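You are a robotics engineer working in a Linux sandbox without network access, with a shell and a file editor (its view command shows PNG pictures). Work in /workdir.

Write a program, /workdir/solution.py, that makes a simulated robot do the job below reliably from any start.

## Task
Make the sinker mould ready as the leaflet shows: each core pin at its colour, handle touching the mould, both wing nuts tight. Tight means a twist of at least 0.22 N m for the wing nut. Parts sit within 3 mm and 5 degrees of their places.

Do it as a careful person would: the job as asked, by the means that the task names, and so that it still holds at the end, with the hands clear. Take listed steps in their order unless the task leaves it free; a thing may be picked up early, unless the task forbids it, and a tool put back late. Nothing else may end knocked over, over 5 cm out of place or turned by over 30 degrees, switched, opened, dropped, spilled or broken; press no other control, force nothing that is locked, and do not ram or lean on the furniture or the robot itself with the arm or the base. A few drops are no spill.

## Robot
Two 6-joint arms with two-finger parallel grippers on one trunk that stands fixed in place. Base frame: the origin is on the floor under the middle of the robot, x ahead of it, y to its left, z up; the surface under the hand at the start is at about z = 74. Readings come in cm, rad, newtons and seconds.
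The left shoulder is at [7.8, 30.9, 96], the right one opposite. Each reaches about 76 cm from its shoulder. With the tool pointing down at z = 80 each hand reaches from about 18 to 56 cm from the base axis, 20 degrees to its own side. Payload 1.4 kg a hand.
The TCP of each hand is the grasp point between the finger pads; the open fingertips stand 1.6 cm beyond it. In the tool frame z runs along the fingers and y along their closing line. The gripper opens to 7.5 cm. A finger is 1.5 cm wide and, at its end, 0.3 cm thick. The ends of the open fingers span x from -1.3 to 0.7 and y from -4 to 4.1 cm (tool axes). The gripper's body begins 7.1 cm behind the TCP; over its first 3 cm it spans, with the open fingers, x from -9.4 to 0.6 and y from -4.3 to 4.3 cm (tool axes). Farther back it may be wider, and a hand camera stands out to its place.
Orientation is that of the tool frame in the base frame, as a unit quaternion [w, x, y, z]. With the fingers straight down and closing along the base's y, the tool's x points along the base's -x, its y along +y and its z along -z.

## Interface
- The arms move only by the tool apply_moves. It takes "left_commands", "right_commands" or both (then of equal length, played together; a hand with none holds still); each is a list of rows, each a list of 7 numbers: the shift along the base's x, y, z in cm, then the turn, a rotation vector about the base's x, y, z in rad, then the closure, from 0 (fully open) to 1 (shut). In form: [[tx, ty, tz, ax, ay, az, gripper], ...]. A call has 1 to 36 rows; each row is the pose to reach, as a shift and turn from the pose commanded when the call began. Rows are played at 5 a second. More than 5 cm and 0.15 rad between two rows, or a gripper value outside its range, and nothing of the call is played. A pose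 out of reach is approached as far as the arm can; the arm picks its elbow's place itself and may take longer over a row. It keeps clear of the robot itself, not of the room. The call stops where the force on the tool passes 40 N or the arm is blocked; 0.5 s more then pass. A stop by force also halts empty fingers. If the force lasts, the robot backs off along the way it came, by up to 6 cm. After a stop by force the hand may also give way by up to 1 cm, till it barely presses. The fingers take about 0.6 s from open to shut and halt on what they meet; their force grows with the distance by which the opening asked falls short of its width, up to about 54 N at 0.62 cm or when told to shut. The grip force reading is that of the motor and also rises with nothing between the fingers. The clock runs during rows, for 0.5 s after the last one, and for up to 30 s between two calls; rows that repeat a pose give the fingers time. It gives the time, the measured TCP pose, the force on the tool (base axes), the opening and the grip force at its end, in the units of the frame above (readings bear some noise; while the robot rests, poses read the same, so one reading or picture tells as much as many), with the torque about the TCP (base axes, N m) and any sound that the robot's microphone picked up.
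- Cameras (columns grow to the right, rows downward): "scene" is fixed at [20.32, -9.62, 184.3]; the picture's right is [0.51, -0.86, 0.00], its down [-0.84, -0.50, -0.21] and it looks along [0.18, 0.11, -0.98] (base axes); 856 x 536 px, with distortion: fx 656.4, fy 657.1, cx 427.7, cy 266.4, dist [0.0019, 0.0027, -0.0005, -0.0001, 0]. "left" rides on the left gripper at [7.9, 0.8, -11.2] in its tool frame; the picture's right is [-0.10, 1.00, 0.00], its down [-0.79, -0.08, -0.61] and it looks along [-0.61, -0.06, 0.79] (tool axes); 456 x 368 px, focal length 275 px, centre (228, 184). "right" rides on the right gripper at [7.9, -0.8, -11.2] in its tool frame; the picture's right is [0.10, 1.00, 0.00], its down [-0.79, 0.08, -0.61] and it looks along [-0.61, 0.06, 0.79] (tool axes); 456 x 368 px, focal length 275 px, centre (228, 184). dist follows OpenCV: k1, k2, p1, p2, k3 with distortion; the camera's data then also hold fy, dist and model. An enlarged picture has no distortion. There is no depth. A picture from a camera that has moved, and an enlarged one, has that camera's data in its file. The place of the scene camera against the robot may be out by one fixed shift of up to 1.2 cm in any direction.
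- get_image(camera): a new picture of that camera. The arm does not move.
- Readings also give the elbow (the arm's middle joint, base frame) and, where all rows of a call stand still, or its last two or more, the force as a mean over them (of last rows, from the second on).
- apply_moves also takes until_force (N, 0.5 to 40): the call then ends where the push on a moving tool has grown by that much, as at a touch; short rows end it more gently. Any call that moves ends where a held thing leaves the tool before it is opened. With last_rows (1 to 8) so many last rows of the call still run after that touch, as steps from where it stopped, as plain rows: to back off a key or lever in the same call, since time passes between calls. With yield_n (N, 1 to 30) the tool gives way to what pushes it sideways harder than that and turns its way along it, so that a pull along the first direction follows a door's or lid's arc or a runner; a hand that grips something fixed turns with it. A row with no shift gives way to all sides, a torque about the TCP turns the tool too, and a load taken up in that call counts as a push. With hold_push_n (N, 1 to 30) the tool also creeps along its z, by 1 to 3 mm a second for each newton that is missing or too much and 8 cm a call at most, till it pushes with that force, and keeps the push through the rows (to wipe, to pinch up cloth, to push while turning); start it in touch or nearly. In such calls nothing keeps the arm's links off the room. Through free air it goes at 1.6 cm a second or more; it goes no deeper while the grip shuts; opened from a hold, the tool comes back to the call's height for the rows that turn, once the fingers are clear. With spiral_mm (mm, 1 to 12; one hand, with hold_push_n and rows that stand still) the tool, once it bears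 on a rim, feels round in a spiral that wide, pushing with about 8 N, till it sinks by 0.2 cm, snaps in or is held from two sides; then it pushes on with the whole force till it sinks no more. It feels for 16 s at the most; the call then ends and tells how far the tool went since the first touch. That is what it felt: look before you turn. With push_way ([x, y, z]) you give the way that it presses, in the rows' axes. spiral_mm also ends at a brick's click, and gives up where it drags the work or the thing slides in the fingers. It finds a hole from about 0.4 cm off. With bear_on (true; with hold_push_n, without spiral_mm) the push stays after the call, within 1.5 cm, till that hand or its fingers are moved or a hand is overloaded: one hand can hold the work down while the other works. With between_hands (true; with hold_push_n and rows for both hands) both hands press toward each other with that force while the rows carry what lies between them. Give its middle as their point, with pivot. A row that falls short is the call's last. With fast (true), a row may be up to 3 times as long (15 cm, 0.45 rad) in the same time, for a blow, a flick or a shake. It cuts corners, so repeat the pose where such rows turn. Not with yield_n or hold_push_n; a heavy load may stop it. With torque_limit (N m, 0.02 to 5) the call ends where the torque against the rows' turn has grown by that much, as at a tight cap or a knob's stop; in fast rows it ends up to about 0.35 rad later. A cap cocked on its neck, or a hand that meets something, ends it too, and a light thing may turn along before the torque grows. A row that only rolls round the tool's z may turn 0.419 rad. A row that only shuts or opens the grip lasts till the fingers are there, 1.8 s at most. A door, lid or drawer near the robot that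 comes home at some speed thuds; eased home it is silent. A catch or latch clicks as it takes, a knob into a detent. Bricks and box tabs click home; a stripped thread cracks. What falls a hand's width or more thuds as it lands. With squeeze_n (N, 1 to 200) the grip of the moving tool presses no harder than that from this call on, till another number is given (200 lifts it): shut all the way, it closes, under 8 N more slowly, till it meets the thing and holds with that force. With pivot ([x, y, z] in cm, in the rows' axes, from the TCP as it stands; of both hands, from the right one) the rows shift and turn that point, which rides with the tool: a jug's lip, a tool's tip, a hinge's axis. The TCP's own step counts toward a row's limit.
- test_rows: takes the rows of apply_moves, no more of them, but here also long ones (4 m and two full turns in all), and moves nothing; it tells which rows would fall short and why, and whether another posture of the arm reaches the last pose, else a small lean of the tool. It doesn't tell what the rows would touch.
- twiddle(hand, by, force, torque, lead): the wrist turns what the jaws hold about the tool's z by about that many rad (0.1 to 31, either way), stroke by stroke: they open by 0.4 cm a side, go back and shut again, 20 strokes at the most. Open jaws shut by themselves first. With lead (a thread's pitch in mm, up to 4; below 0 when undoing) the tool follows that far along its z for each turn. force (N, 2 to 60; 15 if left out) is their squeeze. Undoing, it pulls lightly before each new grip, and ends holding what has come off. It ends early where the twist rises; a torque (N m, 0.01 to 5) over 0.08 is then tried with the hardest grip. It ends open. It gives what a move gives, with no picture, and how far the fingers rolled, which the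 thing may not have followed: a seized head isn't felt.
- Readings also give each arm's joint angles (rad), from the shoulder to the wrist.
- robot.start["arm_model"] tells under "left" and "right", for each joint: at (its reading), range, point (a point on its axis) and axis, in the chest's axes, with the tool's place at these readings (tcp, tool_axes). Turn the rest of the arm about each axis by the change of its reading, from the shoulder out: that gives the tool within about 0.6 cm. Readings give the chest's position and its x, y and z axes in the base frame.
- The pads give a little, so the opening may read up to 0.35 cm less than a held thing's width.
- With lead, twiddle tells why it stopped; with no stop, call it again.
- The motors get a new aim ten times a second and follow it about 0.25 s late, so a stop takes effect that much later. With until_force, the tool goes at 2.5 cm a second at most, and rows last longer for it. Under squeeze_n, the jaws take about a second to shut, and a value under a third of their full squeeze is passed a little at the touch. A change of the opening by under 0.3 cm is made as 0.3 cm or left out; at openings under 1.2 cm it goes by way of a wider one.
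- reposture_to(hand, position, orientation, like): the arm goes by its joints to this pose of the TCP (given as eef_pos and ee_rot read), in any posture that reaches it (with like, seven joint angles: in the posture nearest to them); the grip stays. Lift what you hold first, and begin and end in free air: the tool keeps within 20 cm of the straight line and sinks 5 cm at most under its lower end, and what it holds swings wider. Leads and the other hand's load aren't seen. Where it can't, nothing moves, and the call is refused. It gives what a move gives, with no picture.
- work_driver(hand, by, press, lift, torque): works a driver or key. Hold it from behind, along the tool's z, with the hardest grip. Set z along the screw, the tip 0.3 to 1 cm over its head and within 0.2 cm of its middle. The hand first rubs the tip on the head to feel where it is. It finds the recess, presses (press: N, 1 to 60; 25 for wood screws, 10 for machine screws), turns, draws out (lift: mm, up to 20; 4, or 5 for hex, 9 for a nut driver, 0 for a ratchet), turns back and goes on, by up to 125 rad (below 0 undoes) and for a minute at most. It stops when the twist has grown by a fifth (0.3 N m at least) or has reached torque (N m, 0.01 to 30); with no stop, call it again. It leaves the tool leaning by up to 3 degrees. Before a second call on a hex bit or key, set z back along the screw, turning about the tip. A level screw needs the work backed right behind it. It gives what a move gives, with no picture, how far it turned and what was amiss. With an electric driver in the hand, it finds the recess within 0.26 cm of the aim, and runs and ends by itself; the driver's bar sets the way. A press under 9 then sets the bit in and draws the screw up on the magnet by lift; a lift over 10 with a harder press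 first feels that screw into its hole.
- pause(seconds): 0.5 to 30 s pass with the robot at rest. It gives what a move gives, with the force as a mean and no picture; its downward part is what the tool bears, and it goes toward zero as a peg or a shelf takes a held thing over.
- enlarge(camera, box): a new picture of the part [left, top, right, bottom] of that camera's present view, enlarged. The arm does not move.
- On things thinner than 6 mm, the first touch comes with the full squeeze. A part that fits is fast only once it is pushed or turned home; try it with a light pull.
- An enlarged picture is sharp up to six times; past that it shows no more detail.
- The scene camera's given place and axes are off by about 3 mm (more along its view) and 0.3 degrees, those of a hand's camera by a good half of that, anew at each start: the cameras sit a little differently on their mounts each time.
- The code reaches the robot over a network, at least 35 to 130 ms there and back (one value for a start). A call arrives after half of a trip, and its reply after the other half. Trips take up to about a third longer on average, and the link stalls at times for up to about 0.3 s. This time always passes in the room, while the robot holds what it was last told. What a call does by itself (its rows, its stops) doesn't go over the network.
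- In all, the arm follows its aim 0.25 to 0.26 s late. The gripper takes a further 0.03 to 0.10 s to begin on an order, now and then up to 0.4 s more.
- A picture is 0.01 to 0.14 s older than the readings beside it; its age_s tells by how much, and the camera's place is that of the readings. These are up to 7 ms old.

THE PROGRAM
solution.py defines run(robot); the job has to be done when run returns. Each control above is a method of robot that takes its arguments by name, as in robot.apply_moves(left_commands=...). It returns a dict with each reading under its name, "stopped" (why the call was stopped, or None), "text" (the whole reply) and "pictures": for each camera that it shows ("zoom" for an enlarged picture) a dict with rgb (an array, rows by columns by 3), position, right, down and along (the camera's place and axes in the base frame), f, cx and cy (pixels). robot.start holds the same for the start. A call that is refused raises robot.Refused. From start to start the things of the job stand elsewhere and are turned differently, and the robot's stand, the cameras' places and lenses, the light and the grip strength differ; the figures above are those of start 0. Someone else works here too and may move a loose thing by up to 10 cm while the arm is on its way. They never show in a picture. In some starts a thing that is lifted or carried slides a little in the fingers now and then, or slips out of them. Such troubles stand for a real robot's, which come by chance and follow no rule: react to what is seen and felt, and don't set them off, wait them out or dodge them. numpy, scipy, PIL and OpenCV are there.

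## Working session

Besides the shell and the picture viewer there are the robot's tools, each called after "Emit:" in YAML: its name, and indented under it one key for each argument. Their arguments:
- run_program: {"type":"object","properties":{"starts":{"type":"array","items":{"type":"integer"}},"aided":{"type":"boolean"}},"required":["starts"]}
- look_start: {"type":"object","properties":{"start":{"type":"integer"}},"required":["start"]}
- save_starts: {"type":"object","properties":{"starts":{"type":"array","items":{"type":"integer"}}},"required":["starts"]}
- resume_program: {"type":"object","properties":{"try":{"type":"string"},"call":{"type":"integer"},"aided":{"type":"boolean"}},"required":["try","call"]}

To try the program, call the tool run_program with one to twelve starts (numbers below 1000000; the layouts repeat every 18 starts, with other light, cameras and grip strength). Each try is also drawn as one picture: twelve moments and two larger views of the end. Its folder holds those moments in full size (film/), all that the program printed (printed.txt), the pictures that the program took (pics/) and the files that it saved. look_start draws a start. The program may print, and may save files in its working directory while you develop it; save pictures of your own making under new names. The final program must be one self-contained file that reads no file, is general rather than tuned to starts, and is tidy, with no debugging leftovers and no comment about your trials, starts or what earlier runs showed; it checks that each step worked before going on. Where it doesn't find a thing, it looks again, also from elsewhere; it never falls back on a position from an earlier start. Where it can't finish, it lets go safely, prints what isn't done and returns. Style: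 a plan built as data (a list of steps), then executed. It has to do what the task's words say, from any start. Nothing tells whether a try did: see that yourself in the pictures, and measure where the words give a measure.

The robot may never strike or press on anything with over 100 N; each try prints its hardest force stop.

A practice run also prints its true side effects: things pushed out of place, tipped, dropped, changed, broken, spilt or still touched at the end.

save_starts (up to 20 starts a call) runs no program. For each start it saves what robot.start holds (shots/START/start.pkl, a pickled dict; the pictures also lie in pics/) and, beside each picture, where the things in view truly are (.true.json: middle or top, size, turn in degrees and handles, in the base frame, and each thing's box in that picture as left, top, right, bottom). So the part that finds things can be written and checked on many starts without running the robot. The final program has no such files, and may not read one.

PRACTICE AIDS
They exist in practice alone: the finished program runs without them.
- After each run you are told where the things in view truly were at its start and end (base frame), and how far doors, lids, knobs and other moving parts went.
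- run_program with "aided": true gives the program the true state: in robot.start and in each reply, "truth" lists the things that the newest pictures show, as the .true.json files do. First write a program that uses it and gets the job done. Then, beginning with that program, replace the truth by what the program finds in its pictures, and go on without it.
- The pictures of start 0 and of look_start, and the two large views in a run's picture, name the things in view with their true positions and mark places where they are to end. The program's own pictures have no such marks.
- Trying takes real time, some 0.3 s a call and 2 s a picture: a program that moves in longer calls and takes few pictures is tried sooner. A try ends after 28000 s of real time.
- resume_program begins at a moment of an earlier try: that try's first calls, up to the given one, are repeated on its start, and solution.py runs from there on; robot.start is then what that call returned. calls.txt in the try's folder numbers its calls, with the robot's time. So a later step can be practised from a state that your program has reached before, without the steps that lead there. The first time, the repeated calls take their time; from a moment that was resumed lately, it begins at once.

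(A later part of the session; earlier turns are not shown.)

Emit:
run_program:
  starts: [600,601,602,603,604,605,606,607,608,609,610,611]
  aided: false

```text
start 600: the program ran to its end; ended at 2805 s after 2189 calls; force stops 0; side effects: none; picture: runs/073_start600/film.png
truly, at the start (base frame, cm): sinker mould middle [52.8, 0.0, 77.1], turned -89.0 degrees; blue core pin middle [55.4, 32.2, 76.8], turned -86.0 degrees; red core pin middle [55.1, 35.8, 76.8], turned -86.0 degrees; yellow core pin middle [54.9, 39.4, 76.8], turned -86.0 degrees; red core pin middle [56.0, 21.4, 76.8], turned -86.0 degrees; blue core pin middle [55.6, 28.6, 76.8], turned -86.0 degrees; yellow core pin middle [55.8, 25.0, 76.8], turned -86.0 degrees; brass dowel middle [63.7, 34.9, 76.6], turned 94.0 degrees; brass dowel middle [45.0, 42.7, 75.4], turned 4.0 degrees; mould top middle [59.7, -32.2, 76.9], turned -82.0 degrees; thick washer middle [49.4, -23.5, 76.1], turned 98.0 degrees; thick washer middle [50.1, -28.5, 76.1], turned 98.0 degrees; wing nut middle [44.8, -33.5, 75.0], turned 52.0 degrees; wing nut middle [53.9, -38.4, 76.2], turned 130.0 degrees; clamp board middle [55.2, -32.8, 75.2], turned -82.0 degrees; pin board middle [56.8, 30.5, 75.5], turned -86.0 degrees
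truly, at the end (base frame, cm): sinker mould middle [50.4, 0.4, 77.1], turned -90.0 degrees; blue core pin middle [51.3, -4.1, 77.0], turned -90.0 degrees; red core pin middle [51.3, 4.8, 77.0], turned -90.0 degrees; yellow core pin middle [51.3, -7.1, 77.0], turned -90.0 degrees; red core pin middle [51.3, -1.1, 77.0], turned -90.0 degrees; blue core pin middle [51.3, 7.8, 77.0], turned -90.0 degrees; yellow core pin middle [51.3, 1.9, 77.0], turned -90.0 degrees; brass dowel middle [54.2, -9.4, 76.8], turned 46.0 degrees; mould top middle [52.6, 0.4, 77.7], turned -90.0 degrees; thick washer middle [51.9, -11.1, 78.6], turned 119.0 degrees; thick washer middle [51.8, 11.7, 78.6], turned 136.0 degrees; wing nut middle [51.9, -11.0, 79.8], turned 7.0 degrees; wing nut middle [51.9, 11.8, 79.8], turned -166.0 degrees; clamp board middle [55.2, -32.8, 75.2], turned -82.0 degrees; pin board middle [56.8, 30.5, 75.5], turned -87.0 degrees
calls 2189 real 1589 s cpu 97
[2189 1589s] The mould is ready.

start 601: the program ran to its end; ended at 2032 s after 1544 calls; force stops 0; side effects: none; picture: runs/073_start601/film.png
truly, at the start (base frame, cm): sinker mould middle [49.8, -0.6, 77.1], turned -83.0 degrees; blue core pin middle [57.3, 35.3, 76.8], turned -94.0 degrees; red core pin middle [57.5, 38.9, 76.8], turned -94.0 degrees; yellow core pin middle [57.8, 42.5, 76.8], turned -94.0 degrees; red core pin middle [56.6, 24.6, 76.8], turned -94.0 degrees; blue core pin middle [57.1, 31.7, 76.8], turned -94.0 degrees; yellow core pin middle [56.8, 28.2, 76.8], turned -94.0 degrees; brass dowel middle [65.9, 36.9, 76.6], turned 86.0 degrees; brass dowel middle [62.4, 45.1, 76.6], turned -152.0 degrees; mould top middle [61.6, -33.3, 76.9],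 turned -86.0 degrees; thick washer middle [51.9, -23.9, 76.1], turned 94.0 degrees; thick washer middle [52.3, -28.9, 76.1], turned 94.0 degrees; wing nut middle [42.9, -33.9, 75.0], turned -44.0 degrees; wing nut middle [51.7, -41.3, 76.2], turned 143.0 degrees; pin board middle [58.5, 33.4, 75.5], turned -94.0 degrees; clamp board middle [57.1, -33.6, 75.2], turned -86.0 degrees
truly, at the end (base frame, cm): sinker mould middle [47.3, -0.5, 77.1], turned -83.0 degrees; blue core pin middle [48.7, -4.9, 77.0], turned -83.0 degrees; red core pin middle [47.6, 4.0, 77.0], turned -83.0 degrees; yellow core pin middle [49.1, -7.9, 77.0], turned -83.0 degrees; red core pin middle [48.4, -1.9, 77.0], turned -83.0 degrees; blue core pin middle [47.3, 7.0, 77.0], turned -83.0 degrees; yellow core pin middle [48.0, 1.1, 77.0], turned -83.0 degrees; brass dowel middle [52.2, -9.8, 76.8], turned 40.0 degrees; mould top middle [49.4, -0.3, 77.7], turned -83.0 degrees; thick washer middle [47.4, 10.9, 78.6], turned 142.0 degrees; thick washer middle [50.1, -11.7, 78.6], turned 111.0 degrees; wing nut middle [50.2, -11.6, 79.8], turned 38.0 degrees; wing nut middle [47.4, 11.0, 79.8], turned -164.0 degrees; clamp board middle [57.1, -33.4, 75.2], turned -86.0 degrees; pin board middle [58.5, 33.4, 75.5], turned -94.0 degrees
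calls 1544 real 1239 s cpu 63
[1544 1239s] The mould is ready.

start 602: the program ran to its end; ended at 2208 s after 1623 calls; force stops 0; side effects: none; picture: runs/073_start602/film.png
truly, at the start (base frame, cm): sinker mould middle [54.5, 4.5, 77.1], turned -93.0 degrees; blue core pin middle [53.5, 39.1, 76.8], turned -88.0 degrees; red core pin middle [53.4, 42.7, 76.8], turned -88.0 degrees; yellow core pin middle [53.3, 46.3, 76.8], turned -88.0 degrees; red core pin middle [53.8, 28.3, 76.8], turned -88.0 degrees; blue core pin middle [53.6, 35.5, 76.8], turned -88.0 degrees; yellow core pin middle [53.7, 31.9, 76.8], turned -88.0 degrees; brass dowel middle [61.9, 41.6, 76.6], turned 92.0 degrees; brass dowel middle [64.6, 9.2, 75.4], turned -52.0 degrees; mould top middle [56.1, -27.7, 76.9], turned -65.0 degrees; thick washer middle [43.7, -22.5, 76.1], turned 115.0 degrees; thick washer middle [45.9, -27.0, 76.1], turned 115.0 degrees; wing nut middle [47.5, -32.9, 76.2], turned -54.0 degrees; wing nut middle [52.3, -47.3, 74.8], turned -170.0 degrees; clamp board middle [52.1, -29.6, 75.2], turned -65.0 degrees; pin board middle [54.9, 37.4, 75.5], turned -88.0 degrees
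truly, at the end (base frame, cm): sinker mould middle [52.2, 4.8, 77.1], turned -92.0 degrees; blue core pin middle [53.3, 12.2, 77.0], turned -92.0 degrees; red core pin middle [53.1, 3.3, 77.0], turned -92.0 degrees; yellow core pin middle [52.9, -2.7, 77.0], turned -92.0 degrees; red core pin middle [53.2, 9.2, 77.0], turned -92.0 degrees; blue core pin middle [53.0, 0.3, 77.0], turned -92.0 degrees; yellow core pin middle [53.2, 6.3, 77.0], turned -92.0 degrees; brass dowel middle [55.6, -5.1, 76.8], turned -81.0 degrees; mould top middle [54.4, 4.7, 77.7], turned -92.0 degrees; thick washer middle [54.0, 16.0, 78.6], turned -135.0 degrees; thick washer middle [53.3, -6.7, 78.6], turned 116.0 degrees; wing nut middle [54.1, 16.1, 79.8], turned 11.0 degrees; wing nut middle [53.3, -6.7, 79.8], turned -52.0 degrees; pin board middle [54.9, 37.4, 75.5], turned -88.0 degrees; clamp board middle [52.1, -29.6, 75.2], turned -65.0 degrees
calls 1623 real 1291 s cpu 79
[1623 1291s] The mould is ready.

start 603: the program ran to its end; ended at 2088 s after 1514 calls; force stops 0; side effects: none; picture: runs/073_start603/film.png
truly, at the start (base frame, cm): sinker mould middle [50.7, -3.3, 77.1], turned -88.0 degrees; blue core pin middle [52.1, 29.1, 76.8], turned -94.0 degrees; red core pin middle [52.3, 32.7, 76.8], turned -94.0 degrees; yellow core pin middle [52.6, 36.3, 76.8], turned -94.0 degrees; red core pin middle [51.4, 18.4, 76.8], turned -94.0 degrees; blue core pin middle [51.8, 25.5, 76.8], turned -94.0 degrees; yellow core pin middle [51.6, 21.9, 76.8], turned -94.0 degrees; brass dowel middle [60.7, 30.8, 76.6], turned 86.0 degrees; brass dowel middle [40.3, 14.3, 75.4], turned -152.0 degrees; mould top middle [54.9, -34.0, 76.9], turned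 -87.0 degrees; thick washer middle [45.4, -24.5, 76.1], turned 93.0 degrees; thick washer middle [45.7, -29.5, 76.1], turned 93.0 degrees; wing nut middle [46.1, -36.5, 76.2], turned -87.0 degrees; wing nut middle [48.2, -55.2, 75.0], turned 15.0 degrees; clamp board middle [50.4, -34.2, 75.2], turned -87.0 degrees; pin board middle [53.3, 27.2, 75.5], turned -94.0 degrees
truly, at the end (base frame, cm): sinker mould middle [49.7, -2.9, 77.1], turned -93.0 degrees; blue core pin middle [51.0, 4.5, 77.0], turned -93.0 degrees; red core pin middle [50.5, -4.5, 77.0], turned -93.0 degrees; yellow core pin middle [50.2, -10.5, 77.0], turned -93.0 degrees; red core pin middle [50.8, 1.5, 77.0], turned -93.0 degrees; blue core pin middle [50.4, -7.5, 77.0], turned -93.0 degrees; yellow core pin middle [50.7, -1.5, 77.0], turned -93.0 degrees; brass dowel middle [52.9, -12.9, 76.8], turned 32.0 degrees; brass dowel middle [53.9, 6.7, 76.8], turned 166.0 degrees; mould top middle [51.8, -3.1, 77.7], turned -93.0 degrees; thick washer middle [51.8, 8.4, 78.6], turned 133.0 degrees; thick washer middle [50.5, -14.4, 78.6], turned 103.0 degrees; wing nut middle [50.6, -14.4, 79.8], turned -20.0 degrees; wing nut middle [51.8, 8.4, 79.8], turned 12.0 degrees; clamp board middle [50.4, -34.2, 75.2], turned -87.0 degrees; pin board middle [53.3, 27.2, 75.5], turned -94.0 degrees
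calls 1514 real 1254 s cpu 63
[1514 1254s] The mould is ready.

start 604: the program ran to its end; ended at 2006 s after 1509 calls; force stops 0; side effects: none; picture: runs/073_start604/film.png
truly, at the start (base frame, cm): sinker mould middle [49.2, -5.2, 77.1], turned -92.0 degrees; blue core pin middle [51.0, 27.3, 76.8], turned -79.0 degrees; red core pin middle [50.3, 30.8, 76.8], turned -79.0 degrees; yellow core pin middle [49.6, 34.3, 76.8], turned -79.0 degrees; red core pin middle [53.1, 16.7, 76.8], turned -79.0 degrees; blue core pin middle [51.7, 23.7, 76.8], turned -79.0 degrees; yellow core pin middle [52.4, 20.2, 76.8], turned -79.0 degrees; brass dowel middle [58.9, 31.1, 76.6], turned 101.0 degrees; brass dowel middle [48.4, 13.0, 76.6], turned 48.0 degrees; mould top middle [57.5, -36.0, 76.9], turned -94.0 degrees; thick washer middle [49.3, -25.4, 76.1], turned 86.0 degrees; thick washer middle [48.9, -30.4, 76.1], turned 86.0 degrees; wing nut middle [39.6, -35.8, 75.0], turned 131.0 degrees; wing nut middle [40.4, -53.5, 75.0], turned 77.0 degrees; pin board middle [52.6, 25.8, 75.5], turned -79.0 degrees; clamp board middle [53.0, -35.7, 75.2], turned -94.0 degrees
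truly, at the end (base frame, cm): sinker mould middle [46.9, -5.0, 77.1], turned -93.0 degrees; blue core pin middle [48.2, 2.4, 77.0], turned -93.0 degrees; red core pin middle [47.7, -6.6, 77.0], turned -93.0 degrees; yellow core pin middle [47.4, -12.5, 77.0], turned -93.0 degrees; red core pin middle [48.0, -0.6, 77.0], turned -93.0 degrees; blue core pin middle [47.6, -9.5, 77.0], turned -93.0 degrees; yellow core pin middle [47.9, -3.6, 77.0], turned -93.0 degrees; brass dowel middle [50.1, -15.0, 76.8], turned 53.0 degrees; brass dowel middle [51.1, 4.6, 76.8], turned -60.0 degrees; mould top middle [49.1, -5.1, 77.7], turned -93.0 degrees; thick washer middle [48.9, 6.3, 78.6], turned 116.0 degrees; thick washer middle [47.8, -16.5, 78.6], turned 116.0 degrees; wing nut middle [49.0, 6.3, 79.8], turned -171.0 degrees; wing nut middle [47.8, -16.5, 79.8], turned 164.0 degrees; clamp board middle [53.1, -35.6, 75.2], turned -94.0 degrees; pin board middle [52.6, 25.7, 75.5], turned -79.0 degrees
calls 1509 real 1214 s cpu 63
[1509 1214s] The mould is ready.

start 605: the program ran to its end; ended at 2272 s after 1621 calls; force stops 0; side effects: none; picture: runs/073_start605/film.png
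truly, at the start (base frame, cm): sinker mould middle [50.6, -4.8, 77.1], turned -85.0 degrees; blue core pin middle [51.8, 26.6, 76.8], turned -86.0 degrees; red core pin middle [51.5, 30.2, 76.8], turned -86.0 degrees; yellow core pin middle [51.3, 33.8, 76.8], turned -86.0 degrees; red core pin middle [52.6, 15.8, 76.8], turned -86.0 degrees; blue core pin middle [52.1, 23.0, 76.8], turned -86.0 degrees; yellow core pin middle [52.3, 19.4, 76.8], turned -86.0 degrees; brass dowel middle [60.1, 29.4, 76.6], turned 94.0 degrees; brass dowel middle [38.6, 21.6, 75.4], turned -25.0 degrees; mould top middle [52.7, -35.7, 76.9], turned -71.0 degrees; thick washer middle [40.9, -29.1, 76.1], turned 109.0 degrees; thick washer middle [42.5, -33.8, 76.1], turned 109.0 degrees; wing nut middle [38.9, -42.8, 75.0], turned 29.0 degrees; wing nut middle [45.4, -48.0, 76.2], turned -47.0 degrees; clamp board middle [48.4, -37.1, 75.2], turned -71.0 degrees; pin board middle [53.2, 24.9, 75.5], turned -86.0 degrees
truly, at the end (base frame, cm): sinker mould middle [49.4, -4.6, 77.1], turned -91.0 degrees; blue core pin middle [50.2, -9.1, 77.0], turned -91.0 degrees; yellow core pin middle [50.1, -12.1, 77.0], turned -91.0 degrees; brass dowel middle [52.9, -14.4, 76.8], turned 56.0 degrees; mould top middle [51.5, -4.6, 77.7], turned -91.0 degrees; thick washer middle [50.7, -16.1, 78.6], turned 160.0 degrees; wing nut middle [50.7, -16.0, 79.8], turned -4.0 degrees; wing nut middle [51.1, 6.8, 79.8], turned 11.0 degrees; clamp board middle [48.0, -37.8, 75.2], turned -72.0 degrees; pin board middle [53.2, 24.9, 75.5], turned -86.0 degrees
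calls 1621 real 1329 s cpu 73
[1621 1329s] The mould is ready.

start 606: the program ran to its end; ended at 2219 s after 1688 calls; force stops 0; side effects: none; picture: runs/073_start606/film.png
truly, at the start (base frame, cm): sinker mould middle [55.6, -0.5, 77.1], turned -90.0 degrees; blue core pin middle [55.9, 33.2, 76.8], turned -86.0 degrees; red core pin middle [55.7, 36.8, 76.8], turned -86.0 degrees; yellow core pin middle [55.4, 40.4, 76.8], turned -86.0 degrees; red core pin middle [56.7, 22.4, 76.8], turned -86.0 degrees; blue core pin middle [56.2, 29.6, 76.8], turned -86.0 degrees; yellow core pin middle [56.4, 26.0, 76.8], turned -86.0 degrees; brass dowel middle [64.3, 36.0, 76.6], turned 94.0 degrees; brass dowel middle [65.5, -5.5, 75.4], turned 73.0 degrees; mould top middle [60.1, -34.2, 76.9], turned -86.0 degrees; thick washer middle [50.4, -24.8, 76.1], turned 94.0 degrees; thick washer middle [50.8, -29.8, 76.1], turned 94.0 degrees; wing nut middle [45.9, -36.3, 75.3], turned 19.0 degrees; wing nut middle [51.9, -39.6, 76.2], turned 70.0 degrees; clamp board middle [55.6, -34.5, 75.2], turned -86.0 degrees; pin board middle [57.4, 31.5, 75.5], turned -86.0 degrees
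truly, at the end (base frame, cm): sinker mould middle [53.4, 0.2, 77.1], turned -91.0 degrees; blue core pin middle [54.2, -4.4, 77.0], turned -91.0 degrees; red core pin middle [54.3, -1.4, 77.0], turned -91.0 degrees; yellow core pin middle [54.2, -7.4, 77.0], turned -91.0 degrees; red core pin middle [54.3, 4.6, 77.0], turned -91.0 degrees; blue core pin middle [54.3, 7.6, 77.0], turned -91.0 degrees; yellow core pin middle [54.3, 1.6, 77.0], turned -91.0 degrees; brass dowel middle [56.9, -9.7, 76.8], turned 11.0 degrees; mould top middle [55.5, 0.1, 77.7], turned -91.0 degrees; thick washer middle [54.9, 11.5, 78.6], turned 135.0 degrees; thick washer middle [54.7, -11.3, 78.6], turned 90.0 degrees; wing nut middle [54.8, -11.2, 79.8], turned -2.0 degrees; wing nut middle [55.0, 11.6, 79.8], turned 26.0 degrees; clamp board middle [55.6, -34.5, 75.2], turned -86.0 degrees; pin board middle [57.3, 31.5, 75.5], turned -86.0 degrees
calls 1688 real 1287 s cpu 67
[1688 1287s] The mould is ready.

start 607: the program ran to its end; ended at 2817 s after 2005 calls; force stops 0; side effects: none; picture: runs/073_start607/film.png
truly, at the start (base frame, cm): sinker mould middle [61.6, -11.3, 77.1], turned -88.0 degrees; blue core pin middle [59.8, 21.9, 76.8], turned -89.0 degrees; red core pin middle [59.7, 25.5, 76.8], turned -89.0 degrees; yellow core pin middle [59.6, 29.1, 76.8], turned -89.0 degrees; red core pin middle [60.0, 11.1, 76.8], turned -89.0 degrees; blue core pin middle [59.8, 18.3, 76.8], turned -89.0 degrees; yellow core pin middle [59.9, 14.7, 76.8], turned -89.0 degrees; brass dowel middle [68.2, 24.3, 76.6], turned 91.0 degrees; brass dowel middle [47.3, 14.0, 75.4], turned -101.0 degrees; mould top middle [65.7, -42.8, 76.9], turned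 -91.0 degrees; thick washer middle [56.9, -32.6, 76.1], turned 89.0 degrees; thick washer middle [56.8, -37.6, 76.1], turned 89.0 degrees; wing nut middle [48.8, -41.7, 75.0], turned -166.0 degrees; wing nut middle [52.8, -55.3, 76.2], turned -88.0 degrees; clamp board middle [61.2, -42.7, 75.2], turned -91.0 degrees; pin board middle [61.1, 20.1, 75.5], turned -89.0 degrees
truly, at the end (base frame, cm): sinker mould middle [60.6, -10.3, 77.1], turned -92.0 degrees; blue core pin middle [61.7, -2.9, 77.0], turned -92.0 degrees; red core pin middle [61.6, -5.9, 77.0], turned -92.0 degrees; yellow core pin middle [61.5, -8.9, 77.0], turned -91.0 degrees; red core pin middle [61.5, -11.9, 77.0], turned -91.0 degrees; blue core pin middle [61.4, -14.8, 77.0], turned -92.0 degrees; yellow core pin middle [61.3, -17.8, 77.0], turned -92.0 degrees; brass dowel middle [64.1, -20.2, 76.8], turned 55.0 degrees; mould top middle [62.8, -10.4, 77.7], turned -92.0 degrees; thick washer middle [61.7, -21.8, 78.6], turned 58.0 degrees; thick washer middle [62.4, 1.0, 78.6], turned 121.0 degrees; wing nut middle [62.4, 1.0, 79.8], turned -179.0 degrees; wing nut middle [61.8, -21.8, 79.8], turned -46.0 degrees; clamp board middle [60.0, -41.4, 75.2], turned -89.0 degrees
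calls 2005 real 1534 s cpu 85
[2005 1534s] The mould is ready.

start 608: the program ran to its end; ended at 2070 s after 1468 calls; force stops 0; side effects: none; picture: runs/073_start608/film.png
truly, at the start (base frame, cm): sinker mould middle [48.4, -4.5, 77.1], turned -85.0 degrees; blue core pin middle [46.8, 25.4, 76.8], turned -89.0 degrees; red core pin middle [46.7, 29.0, 76.8], turned -89.0 degrees; yellow core pin middle [46.7, 32.6, 76.8], turned -89.0 degrees; red core pin middle [47.0, 14.6, 76.8], turned -89.0 degrees; blue core pin middle [46.9, 21.8, 76.8], turned -89.0 degrees; yellow core pin middle [47.0, 18.2, 76.8], turned -89.0 degrees; brass dowel middle [55.3, 27.7, 76.6], turned 91.0 degrees; brass dowel middle [37.2, 3.1, 75.4], turned 25.0 degrees; mould top middle [55.9, -36.2, 76.9], turned -89.0 degrees; thick washer middle [46.7, -26.3, 76.1], turned 91.0 degrees; thick washer middle [46.8, -31.3, 76.1], turned 91.0 degrees; wing nut middle [45.3, -35.9, 76.2], turned 48.0 degrees; wing nut middle [49.8, -50.7, 75.0], turned -167.0 degrees; pin board middle [48.2, 23.6, 75.5], turned -89.0 degrees; clamp board middle [51.4, -36.2, 75.2], turned -89.0 degrees
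truly, at the end (base frame, cm): sinker mould middle [45.8, -4.7, 77.1], turned -85.0 degrees; blue core pin middle [46.1, 2.9, 77.0], turned -85.0 degrees; red core pin middle [46.8, -6.1, 77.0], turned -85.0 degrees; yellow core pin middle [47.3, -12.1, 77.0], turned -85.0 degrees; red core pin middle [46.3, -0.1, 77.0], turned -85.0 degrees; blue core pin middle [47.1, -9.1, 77.0], turned -85.0 degrees; yellow core pin middle [46.6, -3.1, 77.0], turned -85.0 degrees; brass dowel middle [50.2, -14.1, 76.8], turned -12.0 degrees; mould top middle [47.9, -4.5, 77.7], turned -85.0 degrees; thick washer middle [46.3, 6.8, 78.6], turned 140.0 degrees; thick washer middle [48.2, -16.0, 78.6], turned 48.0 degrees; wing nut middle [46.4, 6.8, 79.8], turned 15.0 degrees; wing nut middle [48.2, -15.9, 79.8], turned -60.0 degrees; clamp board middle [51.4, -36.2, 75.2], turned -89.0 degrees; pin board middle [48.1, 23.6, 75.5], turned -89.0 degrees
calls 1468 real 1191 s cpu 65
[1468 1191s] The mould is ready.

start 609: the program ran to its end; ended at 2226 s after 1659 calls; force stops 0; side effects: none; picture: runs/073_start609/film.png
truly, at the start (base frame, cm): sinker mould middle [55.1, 1.3, 77.1], turned -92.0 degrees; blue core pin middle [54.6, 34.9, 76.8], turned -113.0 degrees; red core pin middle [56.0, 38.2, 76.8], turned -113.0 degrees; yellow core pin middle [57.4, 41.5, 76.8], turned -113.0 degrees; red core pin middle [50.3, 24.9, 76.8], turned -113.0 degrees; blue core pin middle [53.2, 31.6, 76.8], turned -113.0 degrees; yellow core pin middle [51.8, 28.3, 76.8], turned -113.0 degrees; brass dowel middle [63.3, 33.6, 76.6], turned 67.0 degrees; brass dowel middle [41.1, 14.3, 75.4], turned -88.0 degrees; mould top middle [63.5, -28.5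, 76.9], turned -89.0 degrees; thick washer middle [54.3, -18.7, 76.1], turned 91.0 degrees; thick washer middle [54.4, -23.7, 76.1], turned 91.0 degrees; wing nut middle [47.9, -26.3, 74.9], turned 81.0 degrees; wing nut middle [51.7, -47.7, 75.0], turned 60.0 degrees; clamp board middle [59.0, -28.6, 75.2], turned -89.0 degrees; pin board middle [55.1, 32.7, 75.5], turned -113.0 degrees
truly, at the end (base frame, cm): sinker mould middle [53.6, 1.1, 77.1], turned -95.0 degrees; blue core pin middle [54.1, -3.5, 77.0], turned -94.0 degrees; red core pin middle [54.3, -0.5, 77.0], turned -94.0 degrees; yellow core pin middle [53.9, -6.5, 77.0], turned -95.0 degrees; red core pin middle [54.8, 5.5, 77.0], turned -94.0 degrees; blue core pin middle [55.0, 8.5, 77.0], turned -94.0 degrees; yellow core pin middle [54.6, 2.5, 77.0], turned -94.0 degrees; brass dowel middle [56.4, -9.0, 76.8], turned 7.0 degrees; brass dowel middle [58.0, 10.5, 76.8], turned -63.0 degrees; mould top middle [55.6, 0.8, 77.7], turned -94.0 degrees; thick washer middle [55.9, 12.3, 78.6], turned 117.0 degrees; thick washer middle [54.1, -10.5, 78.6], turned 69.0 degrees; wing nut middle [54.1, -10.4, 79.8], turned 36.0 degrees; wing nut middle [56.0, 12.3, 79.8], turned 19.0 degrees; pin board middle [55.1, 32.7, 75.5], turned -113.0 degrees; clamp board middle [59.0, -28.6, 75.2], turned -89.0 degrees
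calls 1659 real 1292 s cpu 65
[1659 1292s] The mould is ready.

start 610: the program ran to its end; ended at 2047 s after 1445 calls; force stops 0; side effects: none; picture: runs/073_start610/film.png
truly, at the start (base frame, cm): sinker mould middle [44.6, 1.3, 77.1], turned -93.0 degrees; blue core pin middle [46.7, 33.2, 76.8], turned -97.0 degrees; red core pin middle [47.1, 36.8, 76.8], turned -97.0 degrees; yellow core pin middle [47.5, 40.4, 76.8], turned -97.0 degrees; red core pin middle [45.4, 22.5, 76.8], turned -97.0 degrees; blue core pin middle [46.3, 29.6, 76.8], turned -97.0 degrees; yellow core pin middle [45.8, 26.1, 76.8], turned -97.0 degrees; brass dowel middle [55.4, 34.4, 76.6], turned 83.0 degrees; brass dowel middle [57.0, -2.6, 75.4], turned 12.0 degrees; mould top middle [55.1, -34.9, 76.9], turned -109.0 degrees; thick washer middle [49.9, -22.5, 76.1], turned 71.0 degrees; thick washer middle [48.2, -27.3, 76.1], turned 71.0 degrees; wing nut middle [40.6, -29.1, 74.8], turned -104.0 degrees; wing nut middle [38.5, -37.2, 74.8], turned 87.0 degrees; clamp board middle [50.9, -33.4, 75.2], turned -109.0 degrees; pin board middle [47.8, 31.3, 75.5], turned -97.0 degrees
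truly, at the end (base frame, cm): sinker mould middle [44.6, 1.3, 77.1], turned -93.0 degrees; blue core pin middle [45.3, -3.2, 77.0], turned -93.0 degrees; red core pin middle [45.5, -0.2, 77.0], turned -93.0 degrees; yellow core pin middle [45.2, -6.2, 77.0], turned -93.0 degrees; red core pin middle [45.8, 5.8, 77.0], turned -93.0 degrees; blue core pin middle [45.9, 8.8, 77.0], turned -93.0 degrees; yellow core pin middle [45.6, 2.8, 77.0], turned -93.0 degrees; brass dowel middle [48.8, 10.9, 76.8], turned 120.0 degrees; brass dowel middle [47.8, -8.7, 76.8], turned 36.0 degrees; mould top middle [46.8, 1.3, 77.7], turned -93.0 degrees; thick washer middle [46.7, 12.6, 78.6], turned 102.0 degrees; thick washer middle [45.5, -10.2, 78.6], turned 25.0 degrees; wing nut middle [45.6, -10.1, 79.8], turned -48.0 degrees; wing nut middle [46.7, 12.6, 79.8], turned 118.0 degrees; pin board middle [47.8, 31.3, 75.5], turned -97.0 degrees; clamp board middle [50.9, -33.4, 75.2], turned -109.0 degrees
calls 1445 real 1188 s cpu 77
[1445 1188s] The mould is ready.

start 611: the program ran to its end; ended at 1960 s after 1405 calls; force stops 0; side effects: none; picture: runs/073_start611/film.png
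truly, at the start (base frame, cm): sinker mould middle [45.5, 6.0, 77.1], turned -92.0 degrees; blue core pin middle [49.9, 39.7, 76.8], turned -83.0 degrees; red core pin middle [49.5, 43.3, 76.8], turned -83.0 degrees; yellow core pin middle [49.1, 46.9, 76.8], turned -83.0 degrees; red core pin middle [51.3, 29.0, 76.8], turned -83.0 degrees; blue core pin middle [50.4, 36.2, 76.8], turned -83.0 degrees; yellow core pin middle [50.8, 32.6, 76.8], turned -83.0 degrees; brass dowel middle [58.1, 43.0, 76.6], turned 97.0 degrees; brass dowel middle [67.7, 31.2, 75.4], turned -142.0 degrees; mould top middle [53.6, -27.3, 76.9], turned -95.0 degrees; thick washer middle [45.4, -16.6, 76.1], turned 85.0 degrees; thick washer middle [45.0, -21.6, 76.1], turned 85.0 degrees; wing nut middle [39.1, -26.8, 75.0], turned 50.0 degrees; wing nut middle [38.1, -39.8, 74.9], turned -66.0 degrees; pin board middle [51.5, 38.1, 75.5], turned -83.0 degrees; clamp board middle [49.1, -27.0, 75.2], turned -95.0 degrees
truly, at the end (base frame, cm): sinker mould middle [45.5, 6.0, 77.1], turned -92.0 degrees; blue core pin middle [46.6, 13.6, 77.0], turned -92.0 degrees; red core pin middle [46.3, 4.5, 77.0], turned -92.0 degrees; yellow core pin middle [46.4, 7.6, 77.0], turned -92.0 degrees; red core pin middle [46.5, 10.6, 77.0], turned -92.0 degrees; blue core pin middle [46.2, 1.5, 77.0], turned -92.0 degrees; yellow core pin middle [46.1, -1.5, 77.0], turned -92.0 degrees; brass dowel middle [48.9, -3.8, 76.8], turned 167.0 degrees; mould top middle [47.6, 6.1, 77.7], turned -92.0 degrees; thick washer middle [47.2, 17.4, 78.6], turned 117.0 degrees; thick washer middle [46.6, -5.4, 78.6], turned 88.0 degrees; wing nut middle [47.3, 17.4, 79.8], turned 38.0 degrees; wing nut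 middle [46.6, -5.4, 79.8], turned -136.0 degrees; pin board middle [51.4, 38.1, 75.5], turned -83.0 degrees; clamp board middle [49.1, -27.0, 75.2], turned -94.0 degrees
calls 1405 real 1187 s cpu 59
[1405 1187s] The mould is ready.
```

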